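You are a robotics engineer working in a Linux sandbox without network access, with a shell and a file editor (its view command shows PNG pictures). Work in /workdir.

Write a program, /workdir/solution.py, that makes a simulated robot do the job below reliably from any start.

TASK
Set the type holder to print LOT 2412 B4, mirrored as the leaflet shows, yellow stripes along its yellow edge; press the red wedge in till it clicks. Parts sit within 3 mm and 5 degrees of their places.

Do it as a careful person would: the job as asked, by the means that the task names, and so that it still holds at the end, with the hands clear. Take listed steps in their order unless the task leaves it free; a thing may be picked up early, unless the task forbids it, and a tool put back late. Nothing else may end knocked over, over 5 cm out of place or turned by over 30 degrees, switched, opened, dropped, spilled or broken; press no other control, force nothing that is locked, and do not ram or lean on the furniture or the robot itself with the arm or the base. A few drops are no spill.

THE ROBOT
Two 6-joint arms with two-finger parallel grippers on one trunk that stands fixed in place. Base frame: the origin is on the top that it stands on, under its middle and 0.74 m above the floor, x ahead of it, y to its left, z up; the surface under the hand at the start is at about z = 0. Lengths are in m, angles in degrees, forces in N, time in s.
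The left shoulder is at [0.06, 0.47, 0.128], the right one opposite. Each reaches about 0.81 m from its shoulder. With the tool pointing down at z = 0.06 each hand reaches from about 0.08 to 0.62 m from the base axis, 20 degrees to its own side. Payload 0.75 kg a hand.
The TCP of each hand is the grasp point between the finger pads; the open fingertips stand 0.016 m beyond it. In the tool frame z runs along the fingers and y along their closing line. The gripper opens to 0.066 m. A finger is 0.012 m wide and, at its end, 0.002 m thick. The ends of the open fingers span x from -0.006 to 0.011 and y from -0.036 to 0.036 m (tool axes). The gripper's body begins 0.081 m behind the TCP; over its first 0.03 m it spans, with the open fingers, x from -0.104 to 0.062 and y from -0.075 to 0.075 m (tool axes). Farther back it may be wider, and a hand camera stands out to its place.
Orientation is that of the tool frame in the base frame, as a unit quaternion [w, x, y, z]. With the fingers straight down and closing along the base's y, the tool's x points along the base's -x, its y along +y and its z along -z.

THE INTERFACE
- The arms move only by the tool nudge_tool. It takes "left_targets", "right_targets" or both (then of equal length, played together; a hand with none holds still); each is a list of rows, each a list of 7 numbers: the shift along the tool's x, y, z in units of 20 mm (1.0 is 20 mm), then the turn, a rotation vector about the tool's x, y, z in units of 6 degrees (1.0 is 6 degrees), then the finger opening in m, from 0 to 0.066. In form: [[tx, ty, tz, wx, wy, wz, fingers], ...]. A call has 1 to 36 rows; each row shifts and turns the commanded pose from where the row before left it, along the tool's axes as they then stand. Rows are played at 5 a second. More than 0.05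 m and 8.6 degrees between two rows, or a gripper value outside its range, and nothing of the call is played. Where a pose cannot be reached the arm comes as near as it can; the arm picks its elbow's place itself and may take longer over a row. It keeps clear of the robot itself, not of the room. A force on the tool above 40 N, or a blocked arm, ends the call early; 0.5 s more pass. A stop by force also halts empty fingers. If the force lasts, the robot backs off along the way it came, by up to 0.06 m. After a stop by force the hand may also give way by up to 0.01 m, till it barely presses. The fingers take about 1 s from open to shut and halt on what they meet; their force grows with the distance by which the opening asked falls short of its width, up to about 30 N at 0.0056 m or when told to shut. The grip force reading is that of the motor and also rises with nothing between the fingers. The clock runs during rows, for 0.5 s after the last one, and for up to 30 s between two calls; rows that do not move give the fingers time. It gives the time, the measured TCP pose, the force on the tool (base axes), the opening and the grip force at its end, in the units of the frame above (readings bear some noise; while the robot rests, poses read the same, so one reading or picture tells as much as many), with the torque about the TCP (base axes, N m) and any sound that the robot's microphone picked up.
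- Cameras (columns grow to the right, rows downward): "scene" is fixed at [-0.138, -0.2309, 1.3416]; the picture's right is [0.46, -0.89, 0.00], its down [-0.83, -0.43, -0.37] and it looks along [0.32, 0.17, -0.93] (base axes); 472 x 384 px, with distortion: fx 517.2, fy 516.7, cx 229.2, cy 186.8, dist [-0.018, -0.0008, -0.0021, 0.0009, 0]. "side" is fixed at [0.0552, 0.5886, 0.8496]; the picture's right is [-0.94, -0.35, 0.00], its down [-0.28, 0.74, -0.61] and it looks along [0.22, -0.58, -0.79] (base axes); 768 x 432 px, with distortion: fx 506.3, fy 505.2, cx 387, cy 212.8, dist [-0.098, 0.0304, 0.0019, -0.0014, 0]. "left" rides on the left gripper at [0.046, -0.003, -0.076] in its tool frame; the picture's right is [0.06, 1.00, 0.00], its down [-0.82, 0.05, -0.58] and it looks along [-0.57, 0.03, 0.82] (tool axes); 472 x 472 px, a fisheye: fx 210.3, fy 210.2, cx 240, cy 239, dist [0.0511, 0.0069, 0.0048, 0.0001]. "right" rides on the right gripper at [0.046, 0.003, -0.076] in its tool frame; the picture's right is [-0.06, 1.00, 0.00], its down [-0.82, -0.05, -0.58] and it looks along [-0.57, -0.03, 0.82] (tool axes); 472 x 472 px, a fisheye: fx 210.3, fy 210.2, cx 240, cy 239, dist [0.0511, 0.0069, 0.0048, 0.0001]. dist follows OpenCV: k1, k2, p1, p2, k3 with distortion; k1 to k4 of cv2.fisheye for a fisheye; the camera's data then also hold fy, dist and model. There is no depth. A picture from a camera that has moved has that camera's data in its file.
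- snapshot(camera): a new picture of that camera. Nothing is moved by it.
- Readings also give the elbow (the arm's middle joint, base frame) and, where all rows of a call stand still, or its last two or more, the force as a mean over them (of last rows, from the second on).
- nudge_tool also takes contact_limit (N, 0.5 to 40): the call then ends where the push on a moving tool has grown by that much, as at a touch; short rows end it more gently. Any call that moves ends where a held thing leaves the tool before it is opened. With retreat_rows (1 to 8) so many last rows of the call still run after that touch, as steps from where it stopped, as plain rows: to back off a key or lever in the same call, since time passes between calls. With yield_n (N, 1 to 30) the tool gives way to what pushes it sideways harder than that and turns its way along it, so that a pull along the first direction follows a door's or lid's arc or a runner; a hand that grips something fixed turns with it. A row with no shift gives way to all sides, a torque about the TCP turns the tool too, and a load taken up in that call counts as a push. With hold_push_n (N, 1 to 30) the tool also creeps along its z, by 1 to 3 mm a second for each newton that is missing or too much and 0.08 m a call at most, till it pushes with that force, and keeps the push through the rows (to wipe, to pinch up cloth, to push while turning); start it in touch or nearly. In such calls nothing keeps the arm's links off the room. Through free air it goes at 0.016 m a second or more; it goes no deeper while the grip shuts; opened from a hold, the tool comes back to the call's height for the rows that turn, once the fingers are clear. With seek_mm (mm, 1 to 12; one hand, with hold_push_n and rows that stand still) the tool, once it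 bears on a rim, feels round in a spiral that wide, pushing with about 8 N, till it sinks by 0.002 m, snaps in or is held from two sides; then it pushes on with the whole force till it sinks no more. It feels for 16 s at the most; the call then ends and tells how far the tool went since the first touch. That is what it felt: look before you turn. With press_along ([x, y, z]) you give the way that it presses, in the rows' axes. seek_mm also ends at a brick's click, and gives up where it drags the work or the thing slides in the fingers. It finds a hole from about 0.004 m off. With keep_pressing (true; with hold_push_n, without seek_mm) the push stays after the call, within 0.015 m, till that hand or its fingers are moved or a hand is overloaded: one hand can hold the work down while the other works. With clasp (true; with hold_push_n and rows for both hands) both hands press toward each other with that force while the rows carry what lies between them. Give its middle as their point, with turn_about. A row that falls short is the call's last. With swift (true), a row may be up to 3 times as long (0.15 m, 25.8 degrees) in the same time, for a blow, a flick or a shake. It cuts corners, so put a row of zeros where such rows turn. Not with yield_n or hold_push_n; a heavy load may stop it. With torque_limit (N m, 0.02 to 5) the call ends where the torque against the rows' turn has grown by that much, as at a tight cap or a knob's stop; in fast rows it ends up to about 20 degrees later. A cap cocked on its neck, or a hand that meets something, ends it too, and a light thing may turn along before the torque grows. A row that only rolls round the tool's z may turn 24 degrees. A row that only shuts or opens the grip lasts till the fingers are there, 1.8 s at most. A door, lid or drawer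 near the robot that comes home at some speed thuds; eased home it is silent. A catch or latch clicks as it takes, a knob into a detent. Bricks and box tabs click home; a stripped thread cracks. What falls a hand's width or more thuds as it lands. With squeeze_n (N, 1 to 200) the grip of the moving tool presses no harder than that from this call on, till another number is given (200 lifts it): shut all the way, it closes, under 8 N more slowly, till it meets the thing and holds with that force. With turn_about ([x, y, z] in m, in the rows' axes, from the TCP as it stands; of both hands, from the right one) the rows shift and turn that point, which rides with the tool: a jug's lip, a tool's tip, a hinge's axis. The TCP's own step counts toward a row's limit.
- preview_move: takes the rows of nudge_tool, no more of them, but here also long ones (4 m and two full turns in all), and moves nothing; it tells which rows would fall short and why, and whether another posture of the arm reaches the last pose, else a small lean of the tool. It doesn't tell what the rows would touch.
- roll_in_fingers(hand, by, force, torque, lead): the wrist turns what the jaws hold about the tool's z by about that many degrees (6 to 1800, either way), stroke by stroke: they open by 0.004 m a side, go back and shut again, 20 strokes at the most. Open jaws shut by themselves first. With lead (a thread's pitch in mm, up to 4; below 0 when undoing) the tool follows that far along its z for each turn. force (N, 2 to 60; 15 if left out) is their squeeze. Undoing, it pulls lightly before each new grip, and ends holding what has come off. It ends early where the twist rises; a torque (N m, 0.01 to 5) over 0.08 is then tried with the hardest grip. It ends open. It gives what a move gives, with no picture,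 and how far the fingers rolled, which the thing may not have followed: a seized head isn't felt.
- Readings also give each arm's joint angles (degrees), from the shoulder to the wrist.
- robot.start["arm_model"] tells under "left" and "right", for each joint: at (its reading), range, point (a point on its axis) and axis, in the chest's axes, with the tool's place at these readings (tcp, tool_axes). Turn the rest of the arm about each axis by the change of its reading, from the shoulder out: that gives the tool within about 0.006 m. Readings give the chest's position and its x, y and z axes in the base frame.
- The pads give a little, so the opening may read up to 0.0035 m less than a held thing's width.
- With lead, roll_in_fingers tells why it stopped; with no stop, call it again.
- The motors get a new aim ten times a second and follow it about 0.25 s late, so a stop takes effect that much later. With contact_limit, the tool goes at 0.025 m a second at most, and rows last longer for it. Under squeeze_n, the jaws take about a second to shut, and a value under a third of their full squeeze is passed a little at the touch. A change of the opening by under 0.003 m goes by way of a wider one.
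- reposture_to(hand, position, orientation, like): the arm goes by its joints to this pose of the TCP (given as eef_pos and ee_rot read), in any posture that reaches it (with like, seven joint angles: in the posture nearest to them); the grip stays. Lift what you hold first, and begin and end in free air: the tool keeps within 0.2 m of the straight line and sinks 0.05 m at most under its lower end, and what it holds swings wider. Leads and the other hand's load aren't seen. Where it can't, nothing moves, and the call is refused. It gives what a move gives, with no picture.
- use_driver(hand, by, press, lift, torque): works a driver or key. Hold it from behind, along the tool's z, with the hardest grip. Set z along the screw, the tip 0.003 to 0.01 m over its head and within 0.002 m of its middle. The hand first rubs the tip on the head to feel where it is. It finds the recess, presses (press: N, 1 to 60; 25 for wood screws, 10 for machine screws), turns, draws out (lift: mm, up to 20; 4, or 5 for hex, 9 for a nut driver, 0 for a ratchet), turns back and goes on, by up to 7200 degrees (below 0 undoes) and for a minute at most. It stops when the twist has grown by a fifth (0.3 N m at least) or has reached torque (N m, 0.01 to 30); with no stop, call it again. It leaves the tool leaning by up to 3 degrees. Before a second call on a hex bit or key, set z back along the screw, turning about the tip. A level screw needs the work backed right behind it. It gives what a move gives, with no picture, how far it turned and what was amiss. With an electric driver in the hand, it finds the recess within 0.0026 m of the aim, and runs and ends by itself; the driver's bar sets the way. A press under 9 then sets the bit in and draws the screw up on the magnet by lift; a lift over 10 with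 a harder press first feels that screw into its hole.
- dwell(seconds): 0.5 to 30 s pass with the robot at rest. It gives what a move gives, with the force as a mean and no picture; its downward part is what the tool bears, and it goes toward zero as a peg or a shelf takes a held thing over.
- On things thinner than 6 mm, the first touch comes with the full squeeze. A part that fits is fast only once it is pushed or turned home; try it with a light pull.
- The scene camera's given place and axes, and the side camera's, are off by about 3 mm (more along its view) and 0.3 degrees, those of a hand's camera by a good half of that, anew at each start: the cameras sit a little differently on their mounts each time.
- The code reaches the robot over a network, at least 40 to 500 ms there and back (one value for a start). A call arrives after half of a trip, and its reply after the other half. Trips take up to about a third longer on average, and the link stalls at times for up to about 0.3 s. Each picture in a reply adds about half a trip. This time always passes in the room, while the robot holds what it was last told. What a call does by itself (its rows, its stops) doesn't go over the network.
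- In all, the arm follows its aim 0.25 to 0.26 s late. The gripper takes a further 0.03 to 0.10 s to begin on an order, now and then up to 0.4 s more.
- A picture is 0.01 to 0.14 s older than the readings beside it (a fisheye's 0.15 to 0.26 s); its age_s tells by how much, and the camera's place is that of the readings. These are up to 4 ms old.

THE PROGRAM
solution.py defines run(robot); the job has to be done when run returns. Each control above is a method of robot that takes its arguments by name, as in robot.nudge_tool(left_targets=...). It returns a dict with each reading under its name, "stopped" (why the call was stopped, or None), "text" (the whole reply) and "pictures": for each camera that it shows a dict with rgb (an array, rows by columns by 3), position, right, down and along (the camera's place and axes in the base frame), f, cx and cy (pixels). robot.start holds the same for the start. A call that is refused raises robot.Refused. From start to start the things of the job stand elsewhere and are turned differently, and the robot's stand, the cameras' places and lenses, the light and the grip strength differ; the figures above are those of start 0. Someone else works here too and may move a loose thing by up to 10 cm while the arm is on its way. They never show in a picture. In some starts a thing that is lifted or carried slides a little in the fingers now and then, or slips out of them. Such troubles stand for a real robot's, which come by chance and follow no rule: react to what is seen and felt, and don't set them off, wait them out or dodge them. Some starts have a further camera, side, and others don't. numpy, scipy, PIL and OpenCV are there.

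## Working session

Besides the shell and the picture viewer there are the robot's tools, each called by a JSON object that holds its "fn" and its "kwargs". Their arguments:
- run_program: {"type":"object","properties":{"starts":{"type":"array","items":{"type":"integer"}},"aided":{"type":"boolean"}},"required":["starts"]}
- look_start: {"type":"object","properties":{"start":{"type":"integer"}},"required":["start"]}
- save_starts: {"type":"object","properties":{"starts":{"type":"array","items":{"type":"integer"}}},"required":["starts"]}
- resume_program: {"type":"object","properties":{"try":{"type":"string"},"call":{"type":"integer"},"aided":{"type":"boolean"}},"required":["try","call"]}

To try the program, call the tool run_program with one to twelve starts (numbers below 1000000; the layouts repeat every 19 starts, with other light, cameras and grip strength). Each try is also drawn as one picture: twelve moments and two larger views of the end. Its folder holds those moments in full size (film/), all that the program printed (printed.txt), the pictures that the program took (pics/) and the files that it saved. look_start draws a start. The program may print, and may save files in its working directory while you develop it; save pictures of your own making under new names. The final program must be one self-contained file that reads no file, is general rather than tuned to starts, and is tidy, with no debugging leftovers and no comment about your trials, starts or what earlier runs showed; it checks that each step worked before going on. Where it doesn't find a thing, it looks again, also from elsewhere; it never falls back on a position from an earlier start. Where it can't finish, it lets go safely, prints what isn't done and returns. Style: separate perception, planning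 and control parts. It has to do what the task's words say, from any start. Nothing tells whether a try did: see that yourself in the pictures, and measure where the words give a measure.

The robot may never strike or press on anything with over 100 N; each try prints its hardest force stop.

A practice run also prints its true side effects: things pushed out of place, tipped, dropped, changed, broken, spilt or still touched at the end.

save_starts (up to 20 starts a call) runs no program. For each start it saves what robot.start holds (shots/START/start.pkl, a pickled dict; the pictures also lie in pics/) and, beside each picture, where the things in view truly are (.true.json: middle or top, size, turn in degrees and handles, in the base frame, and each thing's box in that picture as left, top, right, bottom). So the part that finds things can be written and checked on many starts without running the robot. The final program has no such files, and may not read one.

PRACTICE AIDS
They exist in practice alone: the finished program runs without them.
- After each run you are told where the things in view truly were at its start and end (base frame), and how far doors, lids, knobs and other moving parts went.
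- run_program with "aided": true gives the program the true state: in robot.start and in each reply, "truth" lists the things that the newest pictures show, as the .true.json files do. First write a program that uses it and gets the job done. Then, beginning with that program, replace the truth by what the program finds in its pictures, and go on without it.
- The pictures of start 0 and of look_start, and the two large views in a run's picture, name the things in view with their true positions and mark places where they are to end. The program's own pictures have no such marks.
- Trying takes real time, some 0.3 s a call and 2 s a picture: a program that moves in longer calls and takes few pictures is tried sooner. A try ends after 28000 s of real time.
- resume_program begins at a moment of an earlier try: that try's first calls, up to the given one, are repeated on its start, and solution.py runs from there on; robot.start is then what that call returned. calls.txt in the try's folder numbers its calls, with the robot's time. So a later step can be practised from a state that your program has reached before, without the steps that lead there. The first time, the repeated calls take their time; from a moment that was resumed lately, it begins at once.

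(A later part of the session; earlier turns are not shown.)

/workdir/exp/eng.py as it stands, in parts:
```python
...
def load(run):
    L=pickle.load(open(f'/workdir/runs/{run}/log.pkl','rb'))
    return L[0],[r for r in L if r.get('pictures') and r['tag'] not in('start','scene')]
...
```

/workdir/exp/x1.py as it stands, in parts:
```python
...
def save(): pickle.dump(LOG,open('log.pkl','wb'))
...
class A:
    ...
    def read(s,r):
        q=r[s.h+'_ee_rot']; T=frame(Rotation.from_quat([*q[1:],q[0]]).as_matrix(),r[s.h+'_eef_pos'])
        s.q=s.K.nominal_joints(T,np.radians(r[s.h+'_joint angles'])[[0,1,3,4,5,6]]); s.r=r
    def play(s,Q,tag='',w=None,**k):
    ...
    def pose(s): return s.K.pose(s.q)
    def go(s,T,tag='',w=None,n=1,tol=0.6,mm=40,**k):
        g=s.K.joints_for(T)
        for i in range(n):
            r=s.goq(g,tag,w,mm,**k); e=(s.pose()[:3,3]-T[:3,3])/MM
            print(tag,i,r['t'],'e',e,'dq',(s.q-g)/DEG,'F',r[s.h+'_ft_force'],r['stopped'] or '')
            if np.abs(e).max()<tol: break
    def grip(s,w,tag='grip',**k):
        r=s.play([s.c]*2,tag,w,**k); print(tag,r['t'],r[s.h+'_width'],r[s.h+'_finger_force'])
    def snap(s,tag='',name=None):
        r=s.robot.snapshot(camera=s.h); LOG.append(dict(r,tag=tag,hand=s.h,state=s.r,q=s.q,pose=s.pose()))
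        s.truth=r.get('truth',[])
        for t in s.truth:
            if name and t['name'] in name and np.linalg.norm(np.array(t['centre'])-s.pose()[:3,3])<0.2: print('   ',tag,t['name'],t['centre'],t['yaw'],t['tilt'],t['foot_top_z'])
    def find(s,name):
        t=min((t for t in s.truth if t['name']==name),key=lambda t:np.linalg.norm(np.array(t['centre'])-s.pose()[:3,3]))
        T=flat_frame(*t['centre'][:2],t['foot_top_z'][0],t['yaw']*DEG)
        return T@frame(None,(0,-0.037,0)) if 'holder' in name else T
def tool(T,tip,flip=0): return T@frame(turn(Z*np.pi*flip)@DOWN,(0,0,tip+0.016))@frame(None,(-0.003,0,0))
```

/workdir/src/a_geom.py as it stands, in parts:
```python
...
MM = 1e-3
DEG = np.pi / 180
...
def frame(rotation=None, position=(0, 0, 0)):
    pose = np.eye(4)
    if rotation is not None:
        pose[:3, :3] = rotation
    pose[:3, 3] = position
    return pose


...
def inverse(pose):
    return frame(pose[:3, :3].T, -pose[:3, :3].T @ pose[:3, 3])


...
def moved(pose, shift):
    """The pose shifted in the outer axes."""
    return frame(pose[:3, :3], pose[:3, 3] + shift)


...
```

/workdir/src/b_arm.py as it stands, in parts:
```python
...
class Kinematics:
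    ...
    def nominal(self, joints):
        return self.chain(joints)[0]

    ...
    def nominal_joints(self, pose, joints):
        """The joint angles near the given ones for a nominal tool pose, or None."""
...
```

```bash
cd /workdir; python3 - <<'E'
import pickle,numpy as np
np.set_printoptions(precision=2,suppress=True,linewidth=200)
L=pickle.load(open('runs/006_start0/log.pkl','rb'))
pq=pc=None
for r in L:
    if 'c' in r and r['hand']=='right':
        if pq is not None: print(f"{r['tag']:8s} dc",np.degrees(r['c']-pc),'dq',np.degrees(r['q']-pq),'c-q',np.degrees(r['c']-r['q']))
        pq,pc=r['q'],r['c']
E
```

```text
big      dc [-3. -3.  3. -3. -3. -3.] dq [-2.62 -0.64  2.31 -2.53 -2.27 -2.44] c-q [-0.27 -1.58  0.77 -0.15 -0.65 -0.42]
big      dc [ 3.  3. -3.  3.  3.  3.] dq [ 2.8   0.67 -1.69  2.18  2.1   2.58] c-q [-0.07  0.75 -0.54  0.67  0.25 -0.  ]
stair+   dc [ 0.06  0.06 -0.06  0.06  0.06  0.06] dq [ 0.15  0.1  -0.11 -0.    0.01  0.15] c-q [-0.16  0.71 -0.5   0.74  0.3  -0.09]
stair+   dc [ 0.06  0.06 -0.06  0.06  0.06  0.06] dq [ 0.04  0.25 -0.23  0.18  0.44  0.11] c-q [-0.14  0.52 -0.33  0.62 -0.07 -0.15]
stair+   dc [ 0.06  0.06 -0.06  0.06  0.06  0.06] dq [-0.03  0.08 -0.12  0.11  0.09 -0.06] c-q [-0.05  0.5  -0.27  0.57 -0.1  -0.03]
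stair+   dc [ 0.06  0.06 -0.06  0.06  0.06  0.06] dq [ 0.03  0.03 -0.1  -0.    0.07  0.03] c-q [-0.02  0.53 -0.22  0.63 -0.11  0.  ]
stair+   dc [ 0.06  0.06 -0.06  0.06  0.06  0.06] dq [ 0.15  0.12 -0.1   0.11  0.03  0.13] c-q [-0.11  0.47 -0.18  0.58 -0.08 -0.07]
stair+   dc [ 0.06  0.06 -0.06  0.06  0.06  0.06] dq [-0.   -0.02  0.03  0.16 -0.07  0.07] c-q [-0.04  0.55 -0.27  0.49  0.05 -0.08]
stair+   dc [ 0.06  0.06 -0.06  0.06  0.06  0.06] dq [ 0.06 -0.03  0.02 -0.05  0.11  0.19] c-q [-0.05  0.63 -0.35  0.6  -0.   -0.21]
stair+   dc [ 0.06  0.06 -0.06  0.06  0.06  0.06] dq [ 0.06  0.02 -0.04 -0.    0.03 -0.05] c-q [-0.05  0.68 -0.36  0.66  0.03 -0.1 ]
stair+   dc [ 0.06  0.06 -0.06  0.06  0.06  0.06] dq [ 0.07  0.08 -0.12 -0.    0.04  0.07] c-q [-0.06  0.66 -0.3   0.72  0.05 -0.11]
stair+   dc [ 0.06  0.06 -0.06  0.06  0.06  0.06] dq [ 0.08  0.03 -0.04 -0.    0.01  0.08] c-q [-0.08  0.69 -0.32  0.78  0.1  -0.13]
stair+   dc [ 0.06  0.06 -0.06  0.06  0.06  0.06] dq [ 0.12 -0.01  0.05 -0.   -0.05  0.12] c-q [-0.15  0.76 -0.43  0.84  0.21 -0.2 ]
stair+   dc [ 0.06  0.06 -0.06  0.06  0.06  0.06] dq [-0.07  0.3  -0.11  0.45  0.25 -0.06] c-q [-0.01  0.52 -0.38  0.45  0.02 -0.08]
stair-   dc [-0.15 -0.15  0.15 -0.15 -0.15 -0.15] dq [ 0.07  0.11 -0.16 -0.07 -0.35 -0.04] c-q [-0.23  0.26 -0.08  0.38  0.22 -0.19]
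stair-   dc [-0.15 -0.15  0.15 -0.15 -0.15 -0.15] dq [-0.19 -0.05  0.13  0.   -0.08 -0.19] c-q [-0.19  0.16 -0.06  0.23  0.15 -0.15]
stair-   dc [-0.15 -0.15  0.15 -0.15 -0.15 -0.15] dq [-0.03  0.06 -0.07 -0.05  0.12 -0.01] c-q [-0.31 -0.05  0.17  0.12 -0.12 -0.28]
stair-   dc [-0.15 -0.15  0.15 -0.15 -0.15 -0.15] dq [-0.27 -0.02  0.06  0.   -0.03 -0.27] c-q [-0.19 -0.18  0.26 -0.03 -0.24 -0.16]
stair-   dc [-0.15 -0.15  0.15 -0.15 -0.15 -0.15] dq [-0.06 -0.    0.35 -0.37 -0.38 -0.09] c-q [-0.28 -0.33  0.06  0.19 -0.   -0.22]
stair-   dc [-0.15 -0.15  0.15 -0.15 -0.15 -0.15] dq [-0.24 -0.01  0.03  0.   -0.02 -0.01] c-q [-0.2  -0.47  0.18  0.04 -0.13 -0.36]
stair-   dc [-0.15 -0.15  0.15 -0.15 -0.15 -0.15] dq [-0.27 -0.02  0.05  0.   -0.03 -0.27] c-q [-0.08 -0.6   0.28 -0.11 -0.26 -0.24]
stair-   dc [-0.15 -0.15  0.15 -0.15 -0.15 -0.15] dq [-0.14  0.03  0.01 -0.16  0.02 -0.45] c-q [-0.08 -0.78  0.42 -0.1  -0.42  0.06]
stair-   dc [-0.15 -0.15  0.15 -0.15 -0.15 -0.15] dq [-0.13 -0.03  0.43 -0.21 -0.5  -0.19] c-q [-0.11 -0.9   0.14 -0.04 -0.07  0.1 ]
stair-   dc [-0.15 -0.15  0.15 -0.15 -0.15 -0.15] dq [-0.05 -0.09  0.21 -0.21 -0.22  0.  ] c-q [-0.2  -0.96  0.07  0.02 -0.   -0.05]
stair-   dc [-0.15 -0.15  0.15 -0.15 -0.15 -0.15] dq [-0.18 -0.05  0.04 -0.21 -0.08 -0.01] c-q [-0.18 -1.06  0.19  0.09 -0.07 -0.19]
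stair-   dc [-0.15 -0.15  0.15 -0.15 -0.15 -0.15] dq [-0.04 -0.02  0.01  0.    0.01 -0.04] c-q [-0.29 -1.19  0.32 -0.06 -0.23 -0.31]
stair-   dc [-0.15 -0.15  0.15 -0.15 -0.15 -0.15] dq [-0.22 -0.06  0.16 -0.32 -0.26 -0.25] c-q [-0.22 -1.29  0.31  0.11 -0.12 -0.2 ]
stair-   dc [-0.15 -0.15  0.15 -0.15 -0.15 -0.15] dq [ 0.04 -0.13  0.09 -0.32 -0.11  0.12] c-q [-0.41 -1.31  0.36  0.28 -0.16 -0.47]
stair-   dc [-0.15 -0.15  0.15 -0.15 -0.15 -0.15] dq [-0.17  0.02 -0.02  0.    0.01 -0.06] c-q [-0.39 -1.47  0.54  0.13 -0.32 -0.57]
stair-   dc [-0.15 -0.15  0.15 -0.15 -0.15 -0.15] dq [-0.27 -0.09  0.1   0.   -0.01 -0.27] c-q [-0.27 -1.53  0.59 -0.03 -0.46 -0.45]
stair-   dc [-0.15 -0.15  0.15 -0.15 -0.15 -0.15] dq [-0.09 -0.36  0.41 -0.48 -0.4  -0.31] c-q [-0.33 -1.32  0.33  0.3  -0.21 -0.29]
stair-   dc [-0.15 -0.15  0.15 -0.15 -0.15 -0.15] dq [-0.27 -0.16  0.26  0.06 -0.21 -0.28] c-q [-0.22 -1.31  0.22  0.1  -0.15 -0.16]
stair-   dc [-0.15 -0.15  0.15 -0.15 -0.15 -0.15] dq [-0.21 -0.04  0.06  0.   -0.02 -0.21] c-q [-0.16 -1.42  0.32 -0.06 -0.28 -0.1 ]
stair-   dc [-0.15 -0.15  0.15 -0.15 -0.15 -0.15] dq [ 0.01 -0.33  0.23 -0.48 -0.25  0.02] c-q [-0.31 -1.23  0.24  0.27 -0.18 -0.27]
rest     dc [0. 0. 0. 0. 0. 0.] dq [-0.04 -0.04  0.12  0.05 -0.18 -0.05] c-q [-0.28 -1.19  0.11  0.22  0.01 -0.22]
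rest     dc [0. 0. 0. 0. 0. 0.] dq [-0.   -0.05  0.05  0.   -0.   -0.  ] c-q [-0.28 -1.14  0.06  0.22  0.01 -0.22]
rest     dc [0. 0. 0. 0. 0. 0.] dq [-0.01 -0.02  0.02 -0.   -0.01  0.11] c-q [-0.27 -1.13  0.04  0.22  0.02 -0.33]
back     dc [-0.72 -0.72  0.72 -0.72 -0.72 -0.72] dq [-0.72 -0.5   0.29 -0.46 -0.17 -0.49] c-q [-0.27 -1.35  0.47 -0.04 -0.53 -0.56]
appr1    dc [ 3.  3. -3.  3.  3.  3.] dq [ 2.72  0.9  -1.85  2.39  2.13  2.33] c-q [ 0.01  0.75 -0.68  0.56  0.34  0.11]
rest     dc [0. 0. 0. 0. 0. 0.] dq [ 0.01  0.18 -0.23  0.17  0.25 -0.02] c-q [-0.    0.57 -0.45  0.4   0.09  0.13]
back     dc [-3. -3.  3. -3. -3. -3.] dq [-2.78 -1.19  2.22 -2.61 -2.57 -2.68] c-q [-0.23 -1.25  0.33  0.01 -0.34 -0.19]
appr3    dc [ 3.  3. -3.  3.  3.  3.] dq [ 2.84  0.94 -1.97  2.44  2.37  2.77] c-q [-0.06  0.81 -0.7   0.57  0.29  0.03]
rest     dc [0. 0. 0. 0. 0. 0.] dq [ 0.05  0.02 -0.07 -0.    0.05  0.05] c-q [-0.11  0.8  -0.63  0.57  0.24 -0.02]
back     dc [-3. -3.  3. -3. -3. -3.] dq [-2.86 -0.84  1.67 -2.33 -2.11 -2.83] c-q [-0.26 -1.36  0.7  -0.1  -0.64 -0.19]
appr8    dc [ 3.  3. -3.  3.  3.  3.] dq [ 2.77  0.65 -1.3   2.27  1.79  2.76] c-q [-0.03  0.99 -1.    0.62  0.57  0.05]
rest     dc [0. 0. 0. 0. 0. 0.] dq [ 0.02  0.04 -0.1  -0.    0.06  0.02] c-q [-0.05  0.95 -0.89  0.62  0.51  0.03]
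back     dc [-3. -3.  3. -3. -3. -3.] dq [-2.72 -0.81  1.7  -2.33 -2.18 -2.57] c-q [-0.32 -1.24  0.4  -0.04 -0.32 -0.39]
appr1    dc [ 3.  3. -3.  3.  3.  3.] dq [ 2.58  0.8  -1.61  2.29  2.2   2.32] c-q [ 0.1   0.96 -0.99  0.67  0.49  0.28]
rest     dc [0. 0. 0. 0. 0. 0.] dq [ 0.11  0.12 -0.15 -0.05  0.14  0.12] c-q [-0.01  0.84 -0.84  0.72  0.34  0.16]
back     dc [-3. -3.  3. -3. -3. -3.] dq [-2.67 -0.85  1.89 -2.29 -2.42 -2.41] c-q [-0.34 -1.3   0.27  0.01 -0.23 -0.43]
appr3    dc [ 3.  3. -3.  3.  3.  3.] dq [ 2.67  0.65 -1.61  2.33  1.98  2.62] c-q [-0.01  1.05 -1.12  0.68  0.79 -0.06]
rest     dc [0. 0. 0. 0. 0. 0.] dq [ 0.06  0.31 -0.47  0.01  0.42 -0.06] c-q [-0.07  0.74 -0.65  0.67  0.36  0.  ]
back     dc [-3. -3.  3. -3. -3. -3.] dq [-2.68 -1.07  2.16 -2.29 -2.48 -2.42] c-q [-0.38 -1.19  0.19 -0.04 -0.16 -0.58]
appr8    dc [ 3.  3. -3.  3.  3.  3.] dq [ 2.82  0.92 -2.09  2.24  2.65  2.46] c-q [-0.2   0.88 -0.72  0.72  0.19 -0.03]
rest     dc [0. 0. 0. 0. 0. 0.] dq [-0.   -0.02  0.01  0.05 -0.1  -0.02] c-q [-0.2   0.91 -0.73  0.67  0.28 -0.02]
ramp0.3  dc [ 0.3  0.3 -0.3  0.3  0.3  0.3] dq [ 0.12  0.42 -0.4   0.6   0.36  0.21] c-q [-0.02  0.79 -0.64  0.38  0.22  0.07]
ramp0.3  dc [ 0.3  0.3 -0.3  0.3  0.3  0.3] dq [ 0.37  0.13 -0.1  -0.05  0.07  0.38] c-q [-0.09  0.96 -0.84  0.73  0.45 -0.01]
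ramp0.15 dc [ 0.15  0.15 -0.15  0.15  0.15  0.15] dq [ 0.09  0.41 -0.43  0.44  0.46 -0.01] c-q [-0.03  0.7  -0.56  0.44  0.15  0.15]
ramp0.15 dc [ 0.15  0.15 -0.15  0.15  0.15  0.15] dq [ 0.19  0.08 -0.13  0.26  0.03  0.36] c-q [-0.07  0.77 -0.58  0.32  0.26 -0.06]
ramp0.5  dc [ 0.5  0.5 -0.5  0.5  0.5  0.5] dq [ 0.51  0.71 -0.74  0.27  0.87  0.46] c-q [-0.07  0.56 -0.34  0.56 -0.11 -0.02]
ramp0.5  dc [ 0.5  0.5 -0.5  0.5  0.5  0.5] dq [ 0.46  0.24 -0.1   0.7   0.01  0.18] c-q [-0.03  0.82 -0.73  0.36  0.38  0.3 ]
above    dc [  11.86    9.62   -7.55   -2.43   -5.58 -143.54] dq [  11.79    9.65   -7.44   -2.55   -5.36 -142.74] c-q [ 0.04  0.79 -0.85  0.48  0.15 -0.5 ]
hover    dc [ 0.06  2.4   4.36  1.24 -5.08 -0.1 ] dq [ 0.07  2.55  3.14  1.02 -4.68 -0.3 ] c-q [ 0.03  0.64  0.38  0.69 -0.24 -0.3 ]
hover    dc [ 0.   -2.15 -1.37 -0.91 -0.39  0.8 ] dq [ 0.08 -0.04 -0.33 -0.66 -0.41  0.65] c-q [-0.04 -1.47 -0.66  0.45 -0.22 -0.15]
hover    dc [-0.5   0.    1.56  0.87  0.   -1.05] dq [-0.27 -0.17  1.03  0.65 -0.53 -0.63] c-q [-0.28 -1.3  -0.13  0.67  0.31 -0.57]
down     dc [ 0.67  3.9   1.1  -0.9  -3.22  0.78] dq [ 0.32  1.96  0.85 -0.5  -2.79  0.39] c-q [ 0.07  0.64  0.12  0.27 -0.12 -0.17]
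down     dc [-0.65  0.    0.26  0.72 -0.43 -0.8 ] dq [-0.31  0.32 -0.07  0.15 -0.03 -0.48] c-q [-0.27  0.32  0.45  0.84 -0.52 -0.49]
down     dc [ 0.66 -2.32  0.13  0.   -0.31  0.88] dq [ 0.49 -0.55  0.41 -0.05 -0.67  0.73] c-q [-0.1  -1.45  0.16  0.89 -0.16 -0.34]
grip     dc [0. 0. 0. 0. 0. 0.] dq [ 0.02 -0.07  0.05 -0.    0.01  0.02] c-q [-0.11 -1.38  0.11  0.89 -0.17 -0.36]
lift     dc [ 0.   -3.55 -5.49  0.    8.34  0.  ] dq [ 0.01 -3.31 -5.    0.21  8.3   0.01] c-q [-0.12 -1.62 -0.38  0.68 -0.14 -0.37]
over     dc [-17.38 -16.08  25.35   0.4   -8.02 227.93] dq [-17.35 -16.94  25.09   0.9   -8.36 227.17] c-q [-0.15 -0.76 -0.11  0.18  0.2   0.39]
rim      dc [ 0.93  5.48  1.75 -1.2  -4.46  0.7 ] dq [ 0.64  3.65  1.7  -1.11 -4.32  1.32] c-q [ 0.15  1.07 -0.06  0.09  0.06 -0.23]
rim      dc [-0.7  -2.17  0.    1.03 -0.14 -1.22] dq [-0.32 -0.09  0.06  0.82 -0.06 -1.22] c-q [-0.23 -1.01 -0.12  0.3  -0.02 -0.23]
rim      dc [ 0.62  0.    0.   -0.91  0.    1.2 ] dq [ 0.22 -0.05  0.04 -0.47 -0.1   0.45] c-q [ 0.17 -0.96 -0.16 -0.14  0.08  0.51]
in       dc [-0.5   2.85  0.75  0.68 -1.55  0.13] dq [-0.01  0.7   0.4   0.34 -1.33  0.77] c-q [-0.32  1.19  0.19  0.2  -0.14 -0.12]
in2      dc [-0.02  0.81  0.76 -0.77 -1.4  -1.24] dq [ 0.    0.42  0.61 -0.14 -1.1  -0.91] c-q [-0.34  1.58  0.34 -0.43 -0.44 -0.45]
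slide    dc [-0.28 -0.55  0.87  0.   -0.31 -0.28] dq [ 0.06 -0.39  0.63 -0.11 -0.94 -0.22] c-q [-0.67  1.42  0.57 -0.32  0.18 -0.52]
slide    dc [-0.28 -0.55  0.86  0.   -0.31 -0.29] dq [-0.12 -0.38  0.59  0.16 -0.61 -0.38] c-q [-0.83  1.24  0.84 -0.47  0.48 -0.43]
slide    dc [-0.29 -0.55  0.85  0.   -0.3  -0.29] dq [-0.36 -0.61  0.96  0.03 -0.34 -0.38] c-q [-0.76  1.31  0.73 -0.49  0.52 -0.34]
slide    dc [-0.29 -0.54  0.84  0.   -0.3  -0.3 ] dq [-0.15 -0.43  0.63 -0.12 -0.16 -0.25] c-q [-0.9   1.2   0.95 -0.37  0.38 -0.39]
grip     dc [0. 0. 0. 0. 0. 0.] dq [-0.63  0.23  0.75 -0.18  0.03 -0.54] c-q [-0.26  0.97  0.19 -0.19  0.35  0.15]
up       dc [ 0.   -5.12 -6.6   0.   11.34  0.  ] dq [-0.02 -3.37 -5.65 -0.37 11.37  0.43] c-q [-0.25 -0.78 -0.75  0.18  0.32 -0.27]
via      dc [ -15.24  -16.59   14.97    0.67    0.62 -105.25] dq [ -15.37  -16.94   14.22    0.88    0.58 -105.55] c-q [-0.11 -0.43 -0.01 -0.03  0.37  0.03]
above    dc [-14.28  -3.81   9.06  -1.35  -6.13  91.1 ] dq [-14.45  -3.89   9.04  -0.74  -5.85  90.19] c-q [ 0.06 -0.34  0.01 -0.64  0.09  0.94]
hover    dc [ 0.65  5.9   3.76 -0.07 -7.23  0.32] dq [ 0.36  4.4   3.81  0.05 -7.18  0.52] c-q [ 0.35  1.16 -0.04 -0.75  0.04  0.74]
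hover    dc [-0.71 -2.5   0.   -0.03  0.   -0.8 ] dq [-0.37 -0.75 -0.04 -0.03 -0.02 -0.35] c-q [ 0.01 -0.58 -0.   -0.75  0.06  0.29]
hover    dc [0.66 2.25 0.   0.   0.   0.75] dq [ 0.46  0.63  0.17 -0.07 -0.35  0.5 ] c-q [ 0.21  1.04 -0.17 -0.68  0.41  0.54]
down     dc [-0.82  2.94  2.15  0.   -5.2  -0.94] dq [-0.55  2.91  1.88  0.06 -4.78 -0.62] c-q [-0.06  1.07  0.1  -0.74 -0.01  0.22]
grip     dc [0. 0. 0. 0. 0. 0.] dq [ 0.07  0.18  0.1  -0.03 -0.06  0.09] c-q [-0.12  0.89 -0.   -0.7   0.05  0.13]
lift     dc [ 0.   -7.98 -5.97  0.   11.48  0.  ] dq [-0.06 -6.86 -4.88 -0.23 10.8   0.14] c-q [-0.06 -0.24 -1.1  -0.48  0.73 -0.01]
```

View /workdir/runs/006_start0/film.png

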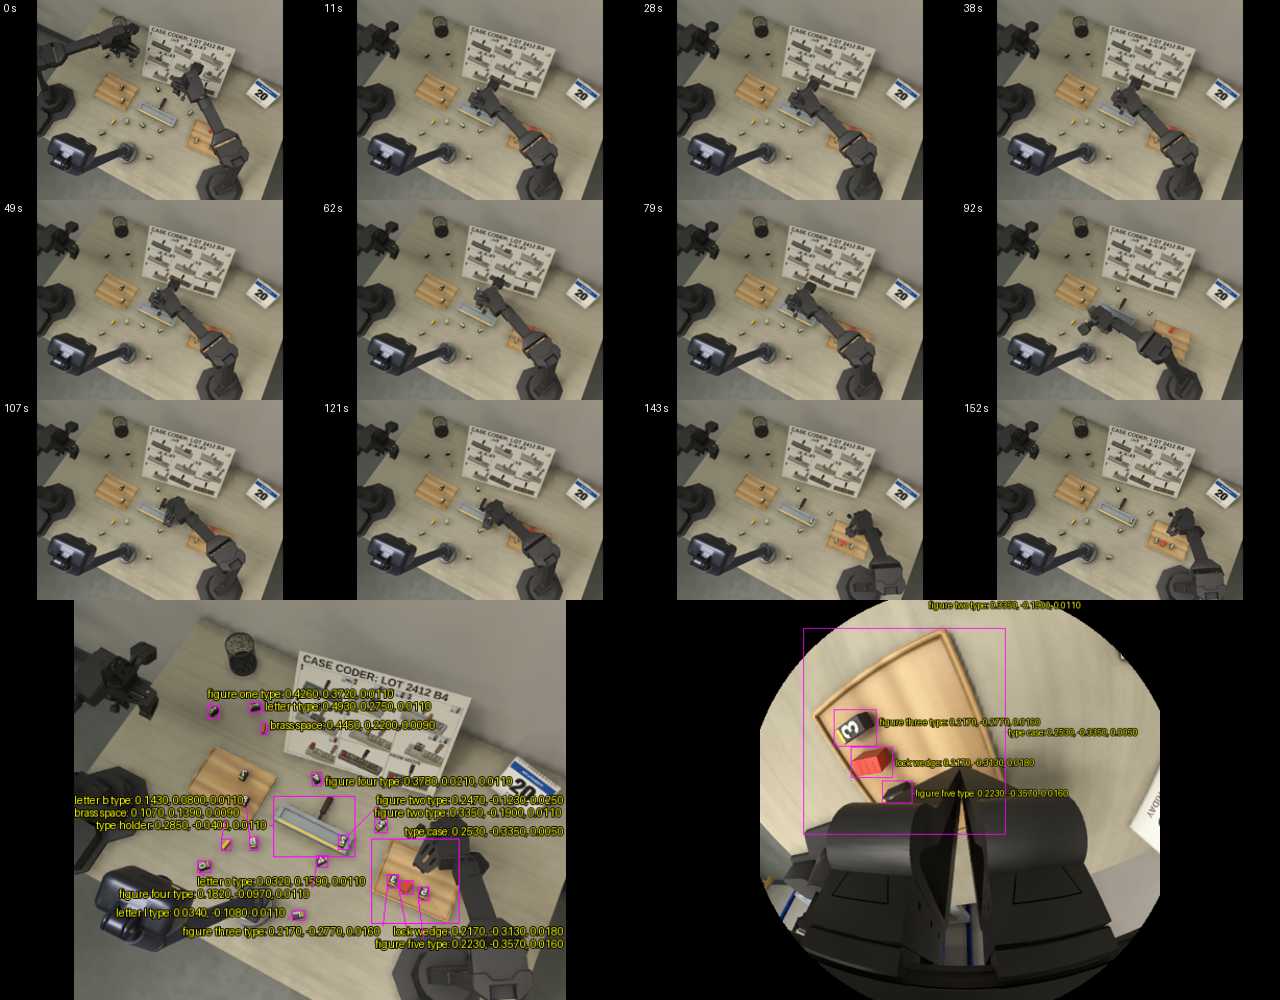

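```bash
cd /workdir; tail -5 runs/006_start0/calls.txt
cat > solution.py <<'E'
exec(open('/workdir/exp/x1.py').read())
def run(robot):
    try: body(robot)
    finally: save()
def body(robot):
    old=pickle.load(open('/workdir/runs/006_start0/log.pkl','rb')); now=robot.start; print(list(now))
    class F: pass
    f=F(); f.start=old[0]; f.nudge_tool=robot.nudge_tool; f.snapshot=robot.snapshot
    R=A(f,'right'); last=[r for r in old if 'c' in r][-1]; R.q,R.c,R.r=last['q'],last['c'],last; R.w=0
    R.grip(0.042); R.snap('look')
    name='lock wedge'; tip=0.014; x=-0.080; N=[name,'type holder']
    P=R.find(name)
    R.go(moved(tool(P,tip),Z*0.06),'above'); R.snap('above',[name]); P=R.find(name)
    R.go(moved(tool(P,tip),Z*0.025),'hover'); R.go(tool(P,tip),'down',mm=8); R.snap('down',[name])
    R.grip(0.0); R.snap('gripped',[name]); G=inverse(R.find(name))@R.pose()
    R.go(moved(R.pose(),Z*0.06),'lift',mm=15); R.snap('lifted',[name])
    H=R.find('type holder'); S=H@frame(None,(x,0,0.022))@G
    R.go(moved(S,Z*0.035),'over'); R.snap('over',N); H=R.find('type holder'); S=H@frame(None,(x,0,0.022))@G
    R.go(moved(S,Z*0.004),'rim',n=5,tol=0.5,mm=8); R.snap('rim',N)
    R.go(moved(S,-Z*0.014),'in',n=1,mm=2,contact_limit=6); print(R.r['text'][-500:].replace('\n',' | ')); R.snap('in',N)
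    R.play([R.c]*2,'rest'); print('rest',(R.pose()[:3,3]-S[:3,3])/MM,R.r['right_ft_force'],(R.c-R.q)/DEG)
    for fz in(4,8,14,22,30):
        r=R.play([R.c]*8,'press',hold_push_n=fz); print(fz,(R.pose()[:3,3]-S[:3,3])/MM,r['right_ft_force'],[k for k in r if 'sound' in k],r['text'][-260:].replace('\n',' | ')); R.snap('press',N)
    R.play([R.c]*2,'rest'); print('rest',(R.pose()[:3,3]-S[:3,3])/MM,R.r['right_ft_force'],(R.c-R.q)/DEG)
    for k in range(6):
        R.play([R.K.nominal_joints(moved(R.K.nominal(R.c),Z*0.005),R.c)],'pull'); print('pull',(R.pose()[:3,3]-S[:3,3])/MM,R.r['right_ft_force'],(R.c-R.q)/DEG)
        if k%2: R.snap('pull',N)
E
```

```text
108 146.8 s snapshot
109 148.8 s nudge_tool
110 149.2 s snapshot
111 151.5 s nudge_tool
112 151.8 s snapshot
```

{"fn": "resume_program", "kwargs": {"try": "006_start0", "call": 112, "aided": true}}

```text
start 0: the program ran to its end; ended at 208 s after 42 calls; force stops 0; side effects: type wedge is still touched; picture: runs/007_start0/film.png
truly, at the start (base frame, m): type holder middle [0.285, -0.04, 0.011], turned -90.0 degrees; letter l type middle [0.034, -0.108, 0.011], turned 39.0 degrees; letter o type middle [0.032, 0.159, 0.011], turned 46.0 degrees; letter t type middle [0.493, 0.275, 0.011], turned -134.0 degrees; brass space middle [0.107, 0.139, 0.009], turned 82.0 degrees; figure two type middle [0.335, -0.19, 0.011], turned -111.0 degrees; figure four type middle [0.182, -0.097, 0.011], turned 58.0 degrees; figure one type middle [0.426, 0.372, 0.011], turned -110.0 degrees; figure two type middle [0.162, 0.0, 0.011], turned 155.0 degrees; brass space middle [0.445, 0.22, 0.009], turned 109.0 degrees; letter b type middle [0.143, 0.08, 0.011], turned -50.0 degrees; figure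 four type middle [0.378, 0.021, 0.011], turned 142.0 degrees; lock wedge middle [0.3, -0.325, 0.018], turned -104.0 degrees; figure seven type middle [0.293, 0.195, 0.016], turned -90.0 degrees; type case middle [0.262, 0.215, 0.005], turned -90.0 degrees; figure eight type middle [0.231, 0.155, 0.016], turned -90.0 degrees
truly, at the end (base frame, m): type holder middle [0.285, -0.04, 0.011], turned -90.0 degrees; letter l type middle [0.034, -0.108, 0.011], turned 39.0 degrees; letter o type middle [0.032, 0.159, 0.011], turned 46.0 degrees; letter t type middle [0.493, 0.275, 0.011], turned -134.0 degrees; brass space middle [0.107, 0.139, 0.009], turned 82.0 degrees; figure two type middle [0.335, -0.19, 0.011], turned -111.0 degrees; figure four type middle [0.182, -0.097, 0.011], turned 58.0 degrees; figure one type middle [0.426, 0.372, 0.011], turned -110.0 degrees; figure two type middle [0.247, -0.123, 0.025], turned -89.0 degrees; brass space middle [0.445, 0.22, 0.009], turned 109.0 degrees; letter b type middle [0.143, 0.08, 0.011], turned -50.0 degrees; figure four type middle [0.378, 0.021, 0.011], turned 142.0 degrees; lock wedge middle [0.251, 0.042, 0.035], turned -90.0 degrees; figure eight type middle [0.231, 0.155, 0.016], turned -90.0 degrees; figure seven type middle [0.293, 0.195, 0.016], turned -90.0 degrees; type case middle [0.262, 0.215, 0.005], turned -90.0 degrees
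1278] | chest axes: [[1.0, 0.0, 0.0001], [0.0, 1.0, 0.0], [-0.0001, 0.0, 1.0]]
    press type holder [0.285, -0.04, 0.011] -90.0 0 [0.0, 0.022]
    press lock wedge [0.251, 0.044, 0.034] -91.0 1 [0.022, 0.047]
14 [2.83 4.42 0.07] [0.0, 0.2, 15.4] [] les: [70.0, 41.6, 0.0, 60.1, 0.4, 75.0, 162.6] | right_elbow: [0.143, -0.241, 0.3131] | right joints allow a turn about the tool's z of: [10.0, -330.0] | chest position: [0.0001, -0.0001, 0.1278] | chest axes: [[1.0, 0.0, 0.0001], [0.0, 1.0, 0.0], [-0.0001, 0.0, 1.0]]
    press type holder [0.285, -0.04, 0.011] -90.0 0 [0.0, 0.022]
    press lock wedge [0.251, 0.045, 0.034] -91.0 2 [0.021, 0.047]
22 [ 3.11  5.14 -0.69] [-1.8, -7.3, 22.9] [] es: [69.9, 41.2, 0.0, 60.8, 0.3, 74.0, 162.3] | right_elbow: [0.143, -0.2419, 0.3139] | right joints allow a turn about the tool's z of: [10.0, -330.0] | chest position: [0.0001, -0.0001, 0.1278] | chest axes: [[1.0, 0.0, 0.0002], [0.0, 1.0, 0.0], [-0.0002, 0.0, 1.0]]
    press type holder [0.285, -0.04, 0.011] -90.0 0 [0.0, 0.022]
    press lock wedge [0.252, 0.046, 0.034] -90.0 1 [0.021, 0.047]
30 [ 4.28  8.68 -2.06] [-2.5, -9.1, 27.1] [] s: [70.0, 41.0, 0.0, 61.5, 0.3, 72.0, 162.2] | right_elbow: [0.1431, -0.2427, 0.3151] | right joints allow a turn about the tool's z of: [10.0, -330.0] | chest position: [0.0001, -0.0001, 0.1278] | chest axes: [[1.0, 0.0, 0.0002], [0.0, 1.0, 0.0], [-0.0002, 0.0, 1.0]]
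    press type holder [0.285, -0.04, 0.011] -90.0 0 [0.0, 0.022]
    press lock wedge [0.253, 0.048, 0.035] -90.0 9 [0.021, 0.048]
rest [ 4.77  8.98 -2.39] [-2.0, -7.3, 29.3] [ 0.32  2.31 -0.52  0.27  3.26 -0.3 ]
pull [ 5.17  8.89 -2.59] [-1.9, -7.7, 23.3] [ 0.37  1.99 -0.96  0.26  4.01 -0.24]
pull [ 5.17  8.68 -2.56] [-0.6, -4.9, 17.3] [ 0.37  1.55 -1.1   0.26  4.34 -0.23]
    pull type holder [0.285, -0.04, 0.011] -90.0 0 [0.0, 0.022]
    pull lock wedge [0.254, 0.047, 0.035] -90.0 10 [0.021, 0.049]
pull [ 4.98  8.27 -2.41] [0.4, -2.2, 13.9] [ 0.35  1.05 -1.13  0.32  4.46 -0.27]
pull [ 4.58  7.45 -2.27] [-0.3, -0.8, 10.7] [ 0.37  0.64 -1.29  0.22  4.58 -0.21]
    pull type holder [0.285, -0.04, 0.011] -90.0 0 [0.0, 0.022]
    pull lock wedge [0.253, 0.046, 0.035] -90.0 11 [0.021, 0.049]
pull [ 3.9   6.04 -2.09] [0.5, -2.3, 7.4] [ 0.33  0.22 -1.45  0.28  4.48 -0.26]
pull [ 3.01  4.23 -1.92] [-1.1, -1.5, 4.5] [ 0.33 -0.03 -1.92  0.23  4.58 -0.25]
    pull type holder [0.285, -0.04, 0.011] -90.0 0 [0.0, 0.022]
    pull lock wedge [0.251, 0.042, 0.035] -90.0 12 [0.021, 0.049]
```

```bash
cd /workdir; cut -c1-330 runs/007_start0/printed.txt | head -60; python3 - <<'E'
import pickle,numpy as np,cv2
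L=pickle.load(open('runs/007_start0/log.pkl','rb'))
for r in L:
    if r['tag'] in('in','press') and 'c' in r: print(r['tag'],r['text'][:420].replace('\n',' | '))
S=[r for r in L if r.get('pictures')]
print([r['tag'] for r in S])
t=[cv2.resize(S[i]['pictures']['right']['rgb'][90:330,120:360,::-1],None,fx=2.2,fy=2.2,interpolation=cv2.INTER_CUBIC) for i in (2,3,5,6,7,9,11,12)]
cv2.imwrite('v/a.png',np.vstack([np.hstack(t[:4]),np.hstack(t[4:])]))
E
```

```text
['stopped', 'text', 't', 'left_eef_pos', 'left_ee_rot', 'left_ft_force', 'left_ft_torque', 'left_width', 'left_finger_force', 'left_joint angles', 'left_elbow', 'right_eef_pos', 'right_ee_rot', 'right_ft_force', 'right_ft_torque', 'right_width', 'right_finger_force', 'right_joint angles', 'right_elbow', 'chest position', 'chest 
grip 154.0 0.042 0.1
above 0 156.2 e [1.21 0.58 6.23] dq [-0.08 -1.13 -0.42 -0.04  0.48 -0.11] F [0.8, 1.7, 0.1] 
    above lock wedge [0.217, -0.313, 0.018] -102.0 0 [0.005, 0.03]
hover 0 158.2 e [-1.06  0.02 -3.17] dq [ 0.11  0.61  0.21  0.13 -0.38  0.12] F [0.5, -0.1, 1.4] 
down 0 159.9 e [ 1.27 -0.6   0.52] dq [ 0.09  0.11 -0.23 -0.63  0.29  0.21] F [0.8, 1.3, 2.1] 
    down lock wedge [0.217, -0.313, 0.018] -102.0 0 [0.005, 0.03]
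grip 162.1 0.0269 29.8
    gripped lock wedge [0.218, -0.313, 0.017] -101.0 0 [0.005, 0.03]
lift 0 165.0 e [1.14 2.28 5.13] dq [-0.24 -0.65 -0.57  0.55  0.34 -0.4 ] F [-0.2, 0.4, -2.1] 
    lifted lock wedge [0.219, -0.31, 0.083] -102.0 1 [0.07, 0.095]
over 0 168.8 e [  1.38  -2.01 -10.05] dq [ 0.19  0.8   0.49 -1.09 -0.33  1.  ] F [-1.4, -6.5, -1.2] 
    over type holder [0.285, -0.04, 0.011] -90.0 0 [0.0, 0.022]
    over lock wedge [0.25, 0.038, 0.059] -91.0 1 [0.046, 0.072]
rim 0 171.3 e [ 0.75 -0.92 -3.17] dq [-0.15  0.43 -0.18  0.12  0.24 -0.05] F [0.6, 1.3, 1.3] 
rim 1 172.9 e [-2.69  0.08 -3.96] dq [ 0.34  0.32  0.18 -0.2  -0.11 -0.3 ] F [0.4, 0.6, -1.8] 
rim 2 174.4 e [2.53 1.27 1.75] dq [-0.31  0.25 -0.8   0.28  0.33  0.34] F [-1.4, -0.6, -1.9] 
rim 3 175.9 e [-1.31 -1.21 -5.55] dq [ 0.14  0.3   0.53 -0.14 -0.33 -0.19] F [3.0, 6.0, 0.0] 
rim 4 177.4 e [ 0.96 -0.42 -0.1 ] dq [-0.14  0.11 -0.18  0.07  0.21  0.14] F [0.7, 0.0, -2.1] 
    rim type holder [0.285, -0.04, 0.011] -90.0 0 [0.0, 0.022]
    rim lock wedge [0.249, 0.04, 0.038] -91.0 0 [0.025, 0.051]
in 0 181.7 e [ 1.16  0.3  15.44] dq [-0.07 -1.   -1.17 -0.08  1.75 -0.02] F [-1.5, -2.9, -0.5] stopped in row 14 (right hand): the force on the tool changed by as much as was asked; the commanded pose now lies on the row's line, as far along as the tool got
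e: [0.03, -0.01, -0.04] | right_width: 0.0269 | right_finger_force: 30.2 | right_joint angles: [70.0, 41.8, 0.0, 59.4, 0.4, 77.0, 162.5] | right_elbow: [0.144, -0.2411, 0.312] | right joints allow a turn about the tool's z of: [10.0, -330.0] | chest position: [0.0001, -0.0001, 0.1278] | chest axes: [[1.0, 0.0, 0.0], [0.0, 1.0, 0
    in type holder [0.285, -0.04, 0.011] -90.0 0 [0.0, 0.022]
    in lock wedge [0.25, 0.041, 0.035] -91.0 0 [0.023, 0.048]
rest [1.16 0.2  1.45] [-0.3, -2.8, -0.7] [ 0.28  1.49  1.81  0.26 -2.2  -0.68]
4 [2.23 3.01 0.44] [-0.1, -0.2, 6.3] [] les: [70.0, 41.8, 0.0, 59.7, 0.4, 76.0, 162.6] | right_elbow: [0.144, -0.2411, 0.312] | right joints allow a turn about the tool's z of: [10.0, -330.0] | chest position: [0.0001, -0.0001, 0.1278] | chest axes: [[1.0, 0.0, 0.0001], [0.0, 1.0, 0.0], [-0.0001, 0.0, 1.0]]
    press type holder [0.285, -0.04, 0.011] -90.0 0 [0.0, 0.022]
    press lock wedge [0.251, 0.044, 0.034] -91.0 1 [0.022, 0.047]
8 [2.33 3.31 0.43] [0.7, 0.3, 6.9] [] les: [70.0, 41.7, 0.0, 59.8, 0.4, 75.8, 162.6] | right_elbow: [0.144, -0.2411, 0.312] | right joints allow a turn about the tool's z of: [10.0, -330.0] | chest position: [0.0001, -0.0001, 0.1278] | chest axes: [[1.0, 0.0, 0.0001], [0.0, 1.0, 0.0], [-0.0001, 0.0, 1.0]]
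    press type holder [0.285, -0.04, 0.011] -90.0 0 [0.0, 0.022]
    press lock wedge [0.251, 0.044, 0.034] -91.0 1 [0.022, 0.047]
14 [2.83 4.42 0.07] [0.0, 0.2, 15.4] [] les: [70.0, 41.6, 0.0, 60.1, 0.4, 75.0, 162.6] | right_elbow: [0.143, -0.241, 0.3131] | right joints allow a turn about the tool's z of: [10.0, -330.0] | chest position: [0.0001, -0.0001, 0.1278] | chest axes: [[1.0, 0.0, 0.0001], [0.0, 1.0, 0.0], [-0.0001, 0.0, 1.0]]
    press type holder [0.285, -0.04, 0.011] -90.0 0 [0.0, 0.022]
    press lock wedge [0.251, 0.045, 0.034] -91.0 2 [0.021, 0.047]
22 [ 3.11  5.14 -0.69] [-1.8, -7.3, 22.9] [] es: [69.9, 41.2, 0.0, 60.8, 0.3, 74.0, 162.3] | right_elbow: [0.143, -0.2419, 0.3139] | right joints allow a turn about the tool's z of: [10.0, -330.0] | chest position: [0.0001, -0.0001, 0.1278] | chest axes: [[1.0, 0.0, 0.0002], [0.0, 1.0, 0.0], [-0.0002, 0.0, 1.0]]
    press type holder [0.285, -0.04, 0.011] -90.0 0 [0.0, 0.022]
    press lock wedge [0.252, 0.046, 0.034] -90.0 1 [0.021, 0.047]
30 [ 4.28  8.68 -2.06] [-2.5, -9.1, 27.1] [] s: [70.0, 41.0, 0.0, 61.5, 0.3, 72.0, 162.2] | right_elbow: [0.1431, -0.2427, 0.3151] | right joints allow a turn about the tool's z of: [10.0, -330.0] | chest position: [0.0001, -0.0001, 0.1278] | chest axes: [[1.0, 0.0, 0.0002], [0.0, 1.0, 0.0], [-0.0002, 0.0, 1.0]]
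    press type holder [0.285, -0.04, 0.011] -90.0 0 [0.0, 0.022]
    press lock wedge [0.253, 0.048, 0.035] -90.0 9 [0.021, 0.048]
rest [ 4.77  8.98 -2.39] [-2.0, -7.3, 29.3] [ 0.32  2.31 -0.52  0.27  3.26 -0.3 ]
pull [ 5.17  8.89 -2.59] [-1.9, -7.7, 23.3] [ 0.37  1.99 -0.96  0.26  4.01 -0.24]
pull [ 5.17  8.68 -2.56] [-0.6, -4.9, 17.3] [ 0.37  1.55 -1.1   0.26  4.34 -0.23]
    pull type holder [0.285, -0.04, 0.011] -90.0 0 [0.0, 0.022]
    pull lock wedge [0.254, 0.047, 0.035] -90.0 10 [0.021, 0.049]
pull [ 4.98  8.27 -2.41] [0.4, -2.2, 13.9] [ 0.35  1.05 -1.13  0.32  4.46 -0.27]
pull [ 4.58  7.45 -2.27] [-0.3, -0.8, 10.7] [ 0.37  0.64 -1.29  0.22  4.58 -0.21]
    pull type holder [0.285, -0.04, 0.011] -90.0 0 [0.0, 0.022]
    pull lock wedge [0.253, 0.046, 0.035] -90.0 11 [0.021, 0.049]
pull [ 3.9   6.04 -2.09] [0.5, -2.3, 7.4] [ 0.33  0.22 -1.45  0.28  4.48 -0.26]
pull [ 3.01  4.23 -1.92] [-1.1, -1.5, 4.5] [ 0.33 -0.03 -1.92  0.23  4.58 -0.25]
    pull type holder [0.285, -0.04, 0.011] -90.0 0 [0.0, 0.022]
    pull lock wedge [0.251, 0.042, 0.035] -90.0 12 [0.021, 0.049]
in t: 181.7 | left_eef_pos: [0.2662, 0.4498, 0.2019] | left_ee_rot: [0.031, -0.005, 0.999, -0.009] | left_ft_force: [-0.2, -1.1, -0.1] | left_ft_torque: [-0.01, 0.01, 0.05] | left_width: 0.0661 | left_finger_force: 0.1 | left_joint angles: [5.0, -31.2, 0.0, 123.9, 0.6, 83.8, 5.5] | left_elbow: [-0.044, 0.479, 0.4149] | right_eef_pos: [0.2454, 0.042, 0.0544] | right_ee_rot: [-0.009, 0.723, 0.69, 0.013] | right_ft_force: [-1.5, -2.9, -0.5] | rig
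press t: 186.0 | left_eef_pos: [0.2662, 0.4498, 0.2019] | left_ee_rot: [0.031, -0.005, 0.999, -0.009] | left_ft_force: [0.1, 0.9, 0.0] | left_mean force: [0.0, 0.14, 0.05] | left_ft_torque: [-0.01, 0.03, -0.02] | left_width: 0.0661 | left_finger_force: 0.0 | left_joint angles: [5.0, -31.2, 0.0, 123.9, 0.6, 83.8, 5.5] | left_elbow: [-0.044, 0.479, 0.4149] | right_eef_pos: [0.2465, 0.0447, 0.0535] | right_ee_rot: [-0.013, 0.723, 0.69, 0.019] | righ
press t: 189.1 | left_eef_pos: [0.2662, 0.4498, 0.2019] | left_ee_rot: [0.031, -0.005, 0.999, -0.009] | left_ft_force: [0.2, 0.0, 0.8] | left_mean force: [-0.16, 0.02, -0.03] | left_ft_torque: [0.04, 0.02, 0.01] | left_width: 0.0661 | left_finger_force: 0.1 | left_joint angles: [5.0, -31.2, 0.0, 123.9, 0.6, 83.8, 5.5] | left_elbow: [-0.044, 0.479, 0.4149] | right_eef_pos: [0.2466, 0.045, 0.0535] | right_ee_rot: [-0.013, 0.723, 0.69, 0.02] | right
press t: 192.1 | left_eef_pos: [0.2662, 0.4498, 0.2019] | left_ee_rot: [0.031, -0.005, 0.999, -0.009] | left_ft_force: [0.4, 0.4, -0.1] | left_mean force: [0.1, -0.18, -0.12] | left_ft_torque: [0.02, 0.0, -0.02] | left_width: 0.0661 | left_finger_force: 0.0 | left_joint angles: [5.0, -31.2, 0.0, 123.9, 0.6, 83.8, 5.5] | left_elbow: [-0.044, 0.479, 0.4149] | right_eef_pos: [0.2471, 0.0461, 0.0532] | right_ee_rot: [-0.015, 0.724, 0.689, 0.025] | ri
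press t: 195.1 | left_eef_pos: [0.2662, 0.4498, 0.2019] | left_ee_rot: [0.031, -0.005, 0.999, -0.009] | left_ft_force: [0.4, 0.4, -0.3] | left_mean force: [-0.09, -0.11, 0.13] | left_ft_torque: [0.02, -0.02, 0.04] | left_width: 0.0661 | left_finger_force: 0.1 | left_joint angles: [5.0, -31.2, 0.0, 123.9, 0.6, 83.8, 5.5] | left_elbow: [-0.044, 0.479, 0.4149] | right_eef_pos: [0.2474, 0.0468, 0.0525] | right_ee_rot: [-0.017, 0.722, 0.692, 0.029] | 
press t: 198.1 | left_eef_pos: [0.2662, 0.4498, 0.2019] | left_ee_rot: [0.031, -0.005, 0.999, -0.009] | left_ft_force: [-0.6, 0.7, 0.7] | left_mean force: [-0.1, -0.03, 0.04] | left_ft_torque: [0.01, 0.01, 0.01] | left_width: 0.0661 | left_finger_force: 0.1 | left_joint angles: [5.0, -31.2, 0.0, 123.9, 0.6, 83.8, 5.5] | left_elbow: [-0.044, 0.479, 0.4149] | right_eef_pos: [0.2486, 0.0503, 0.0513] | right_ee_rot: [-0.023, 0.721, 0.691, 0.041] | ri
['look', 'above', 'down', 'gripped', 'lifted', 'over', 'rim', 'in', 'press', 'press', 'press', 'press', 'press', 'pull', 'pull', 'pull']
```

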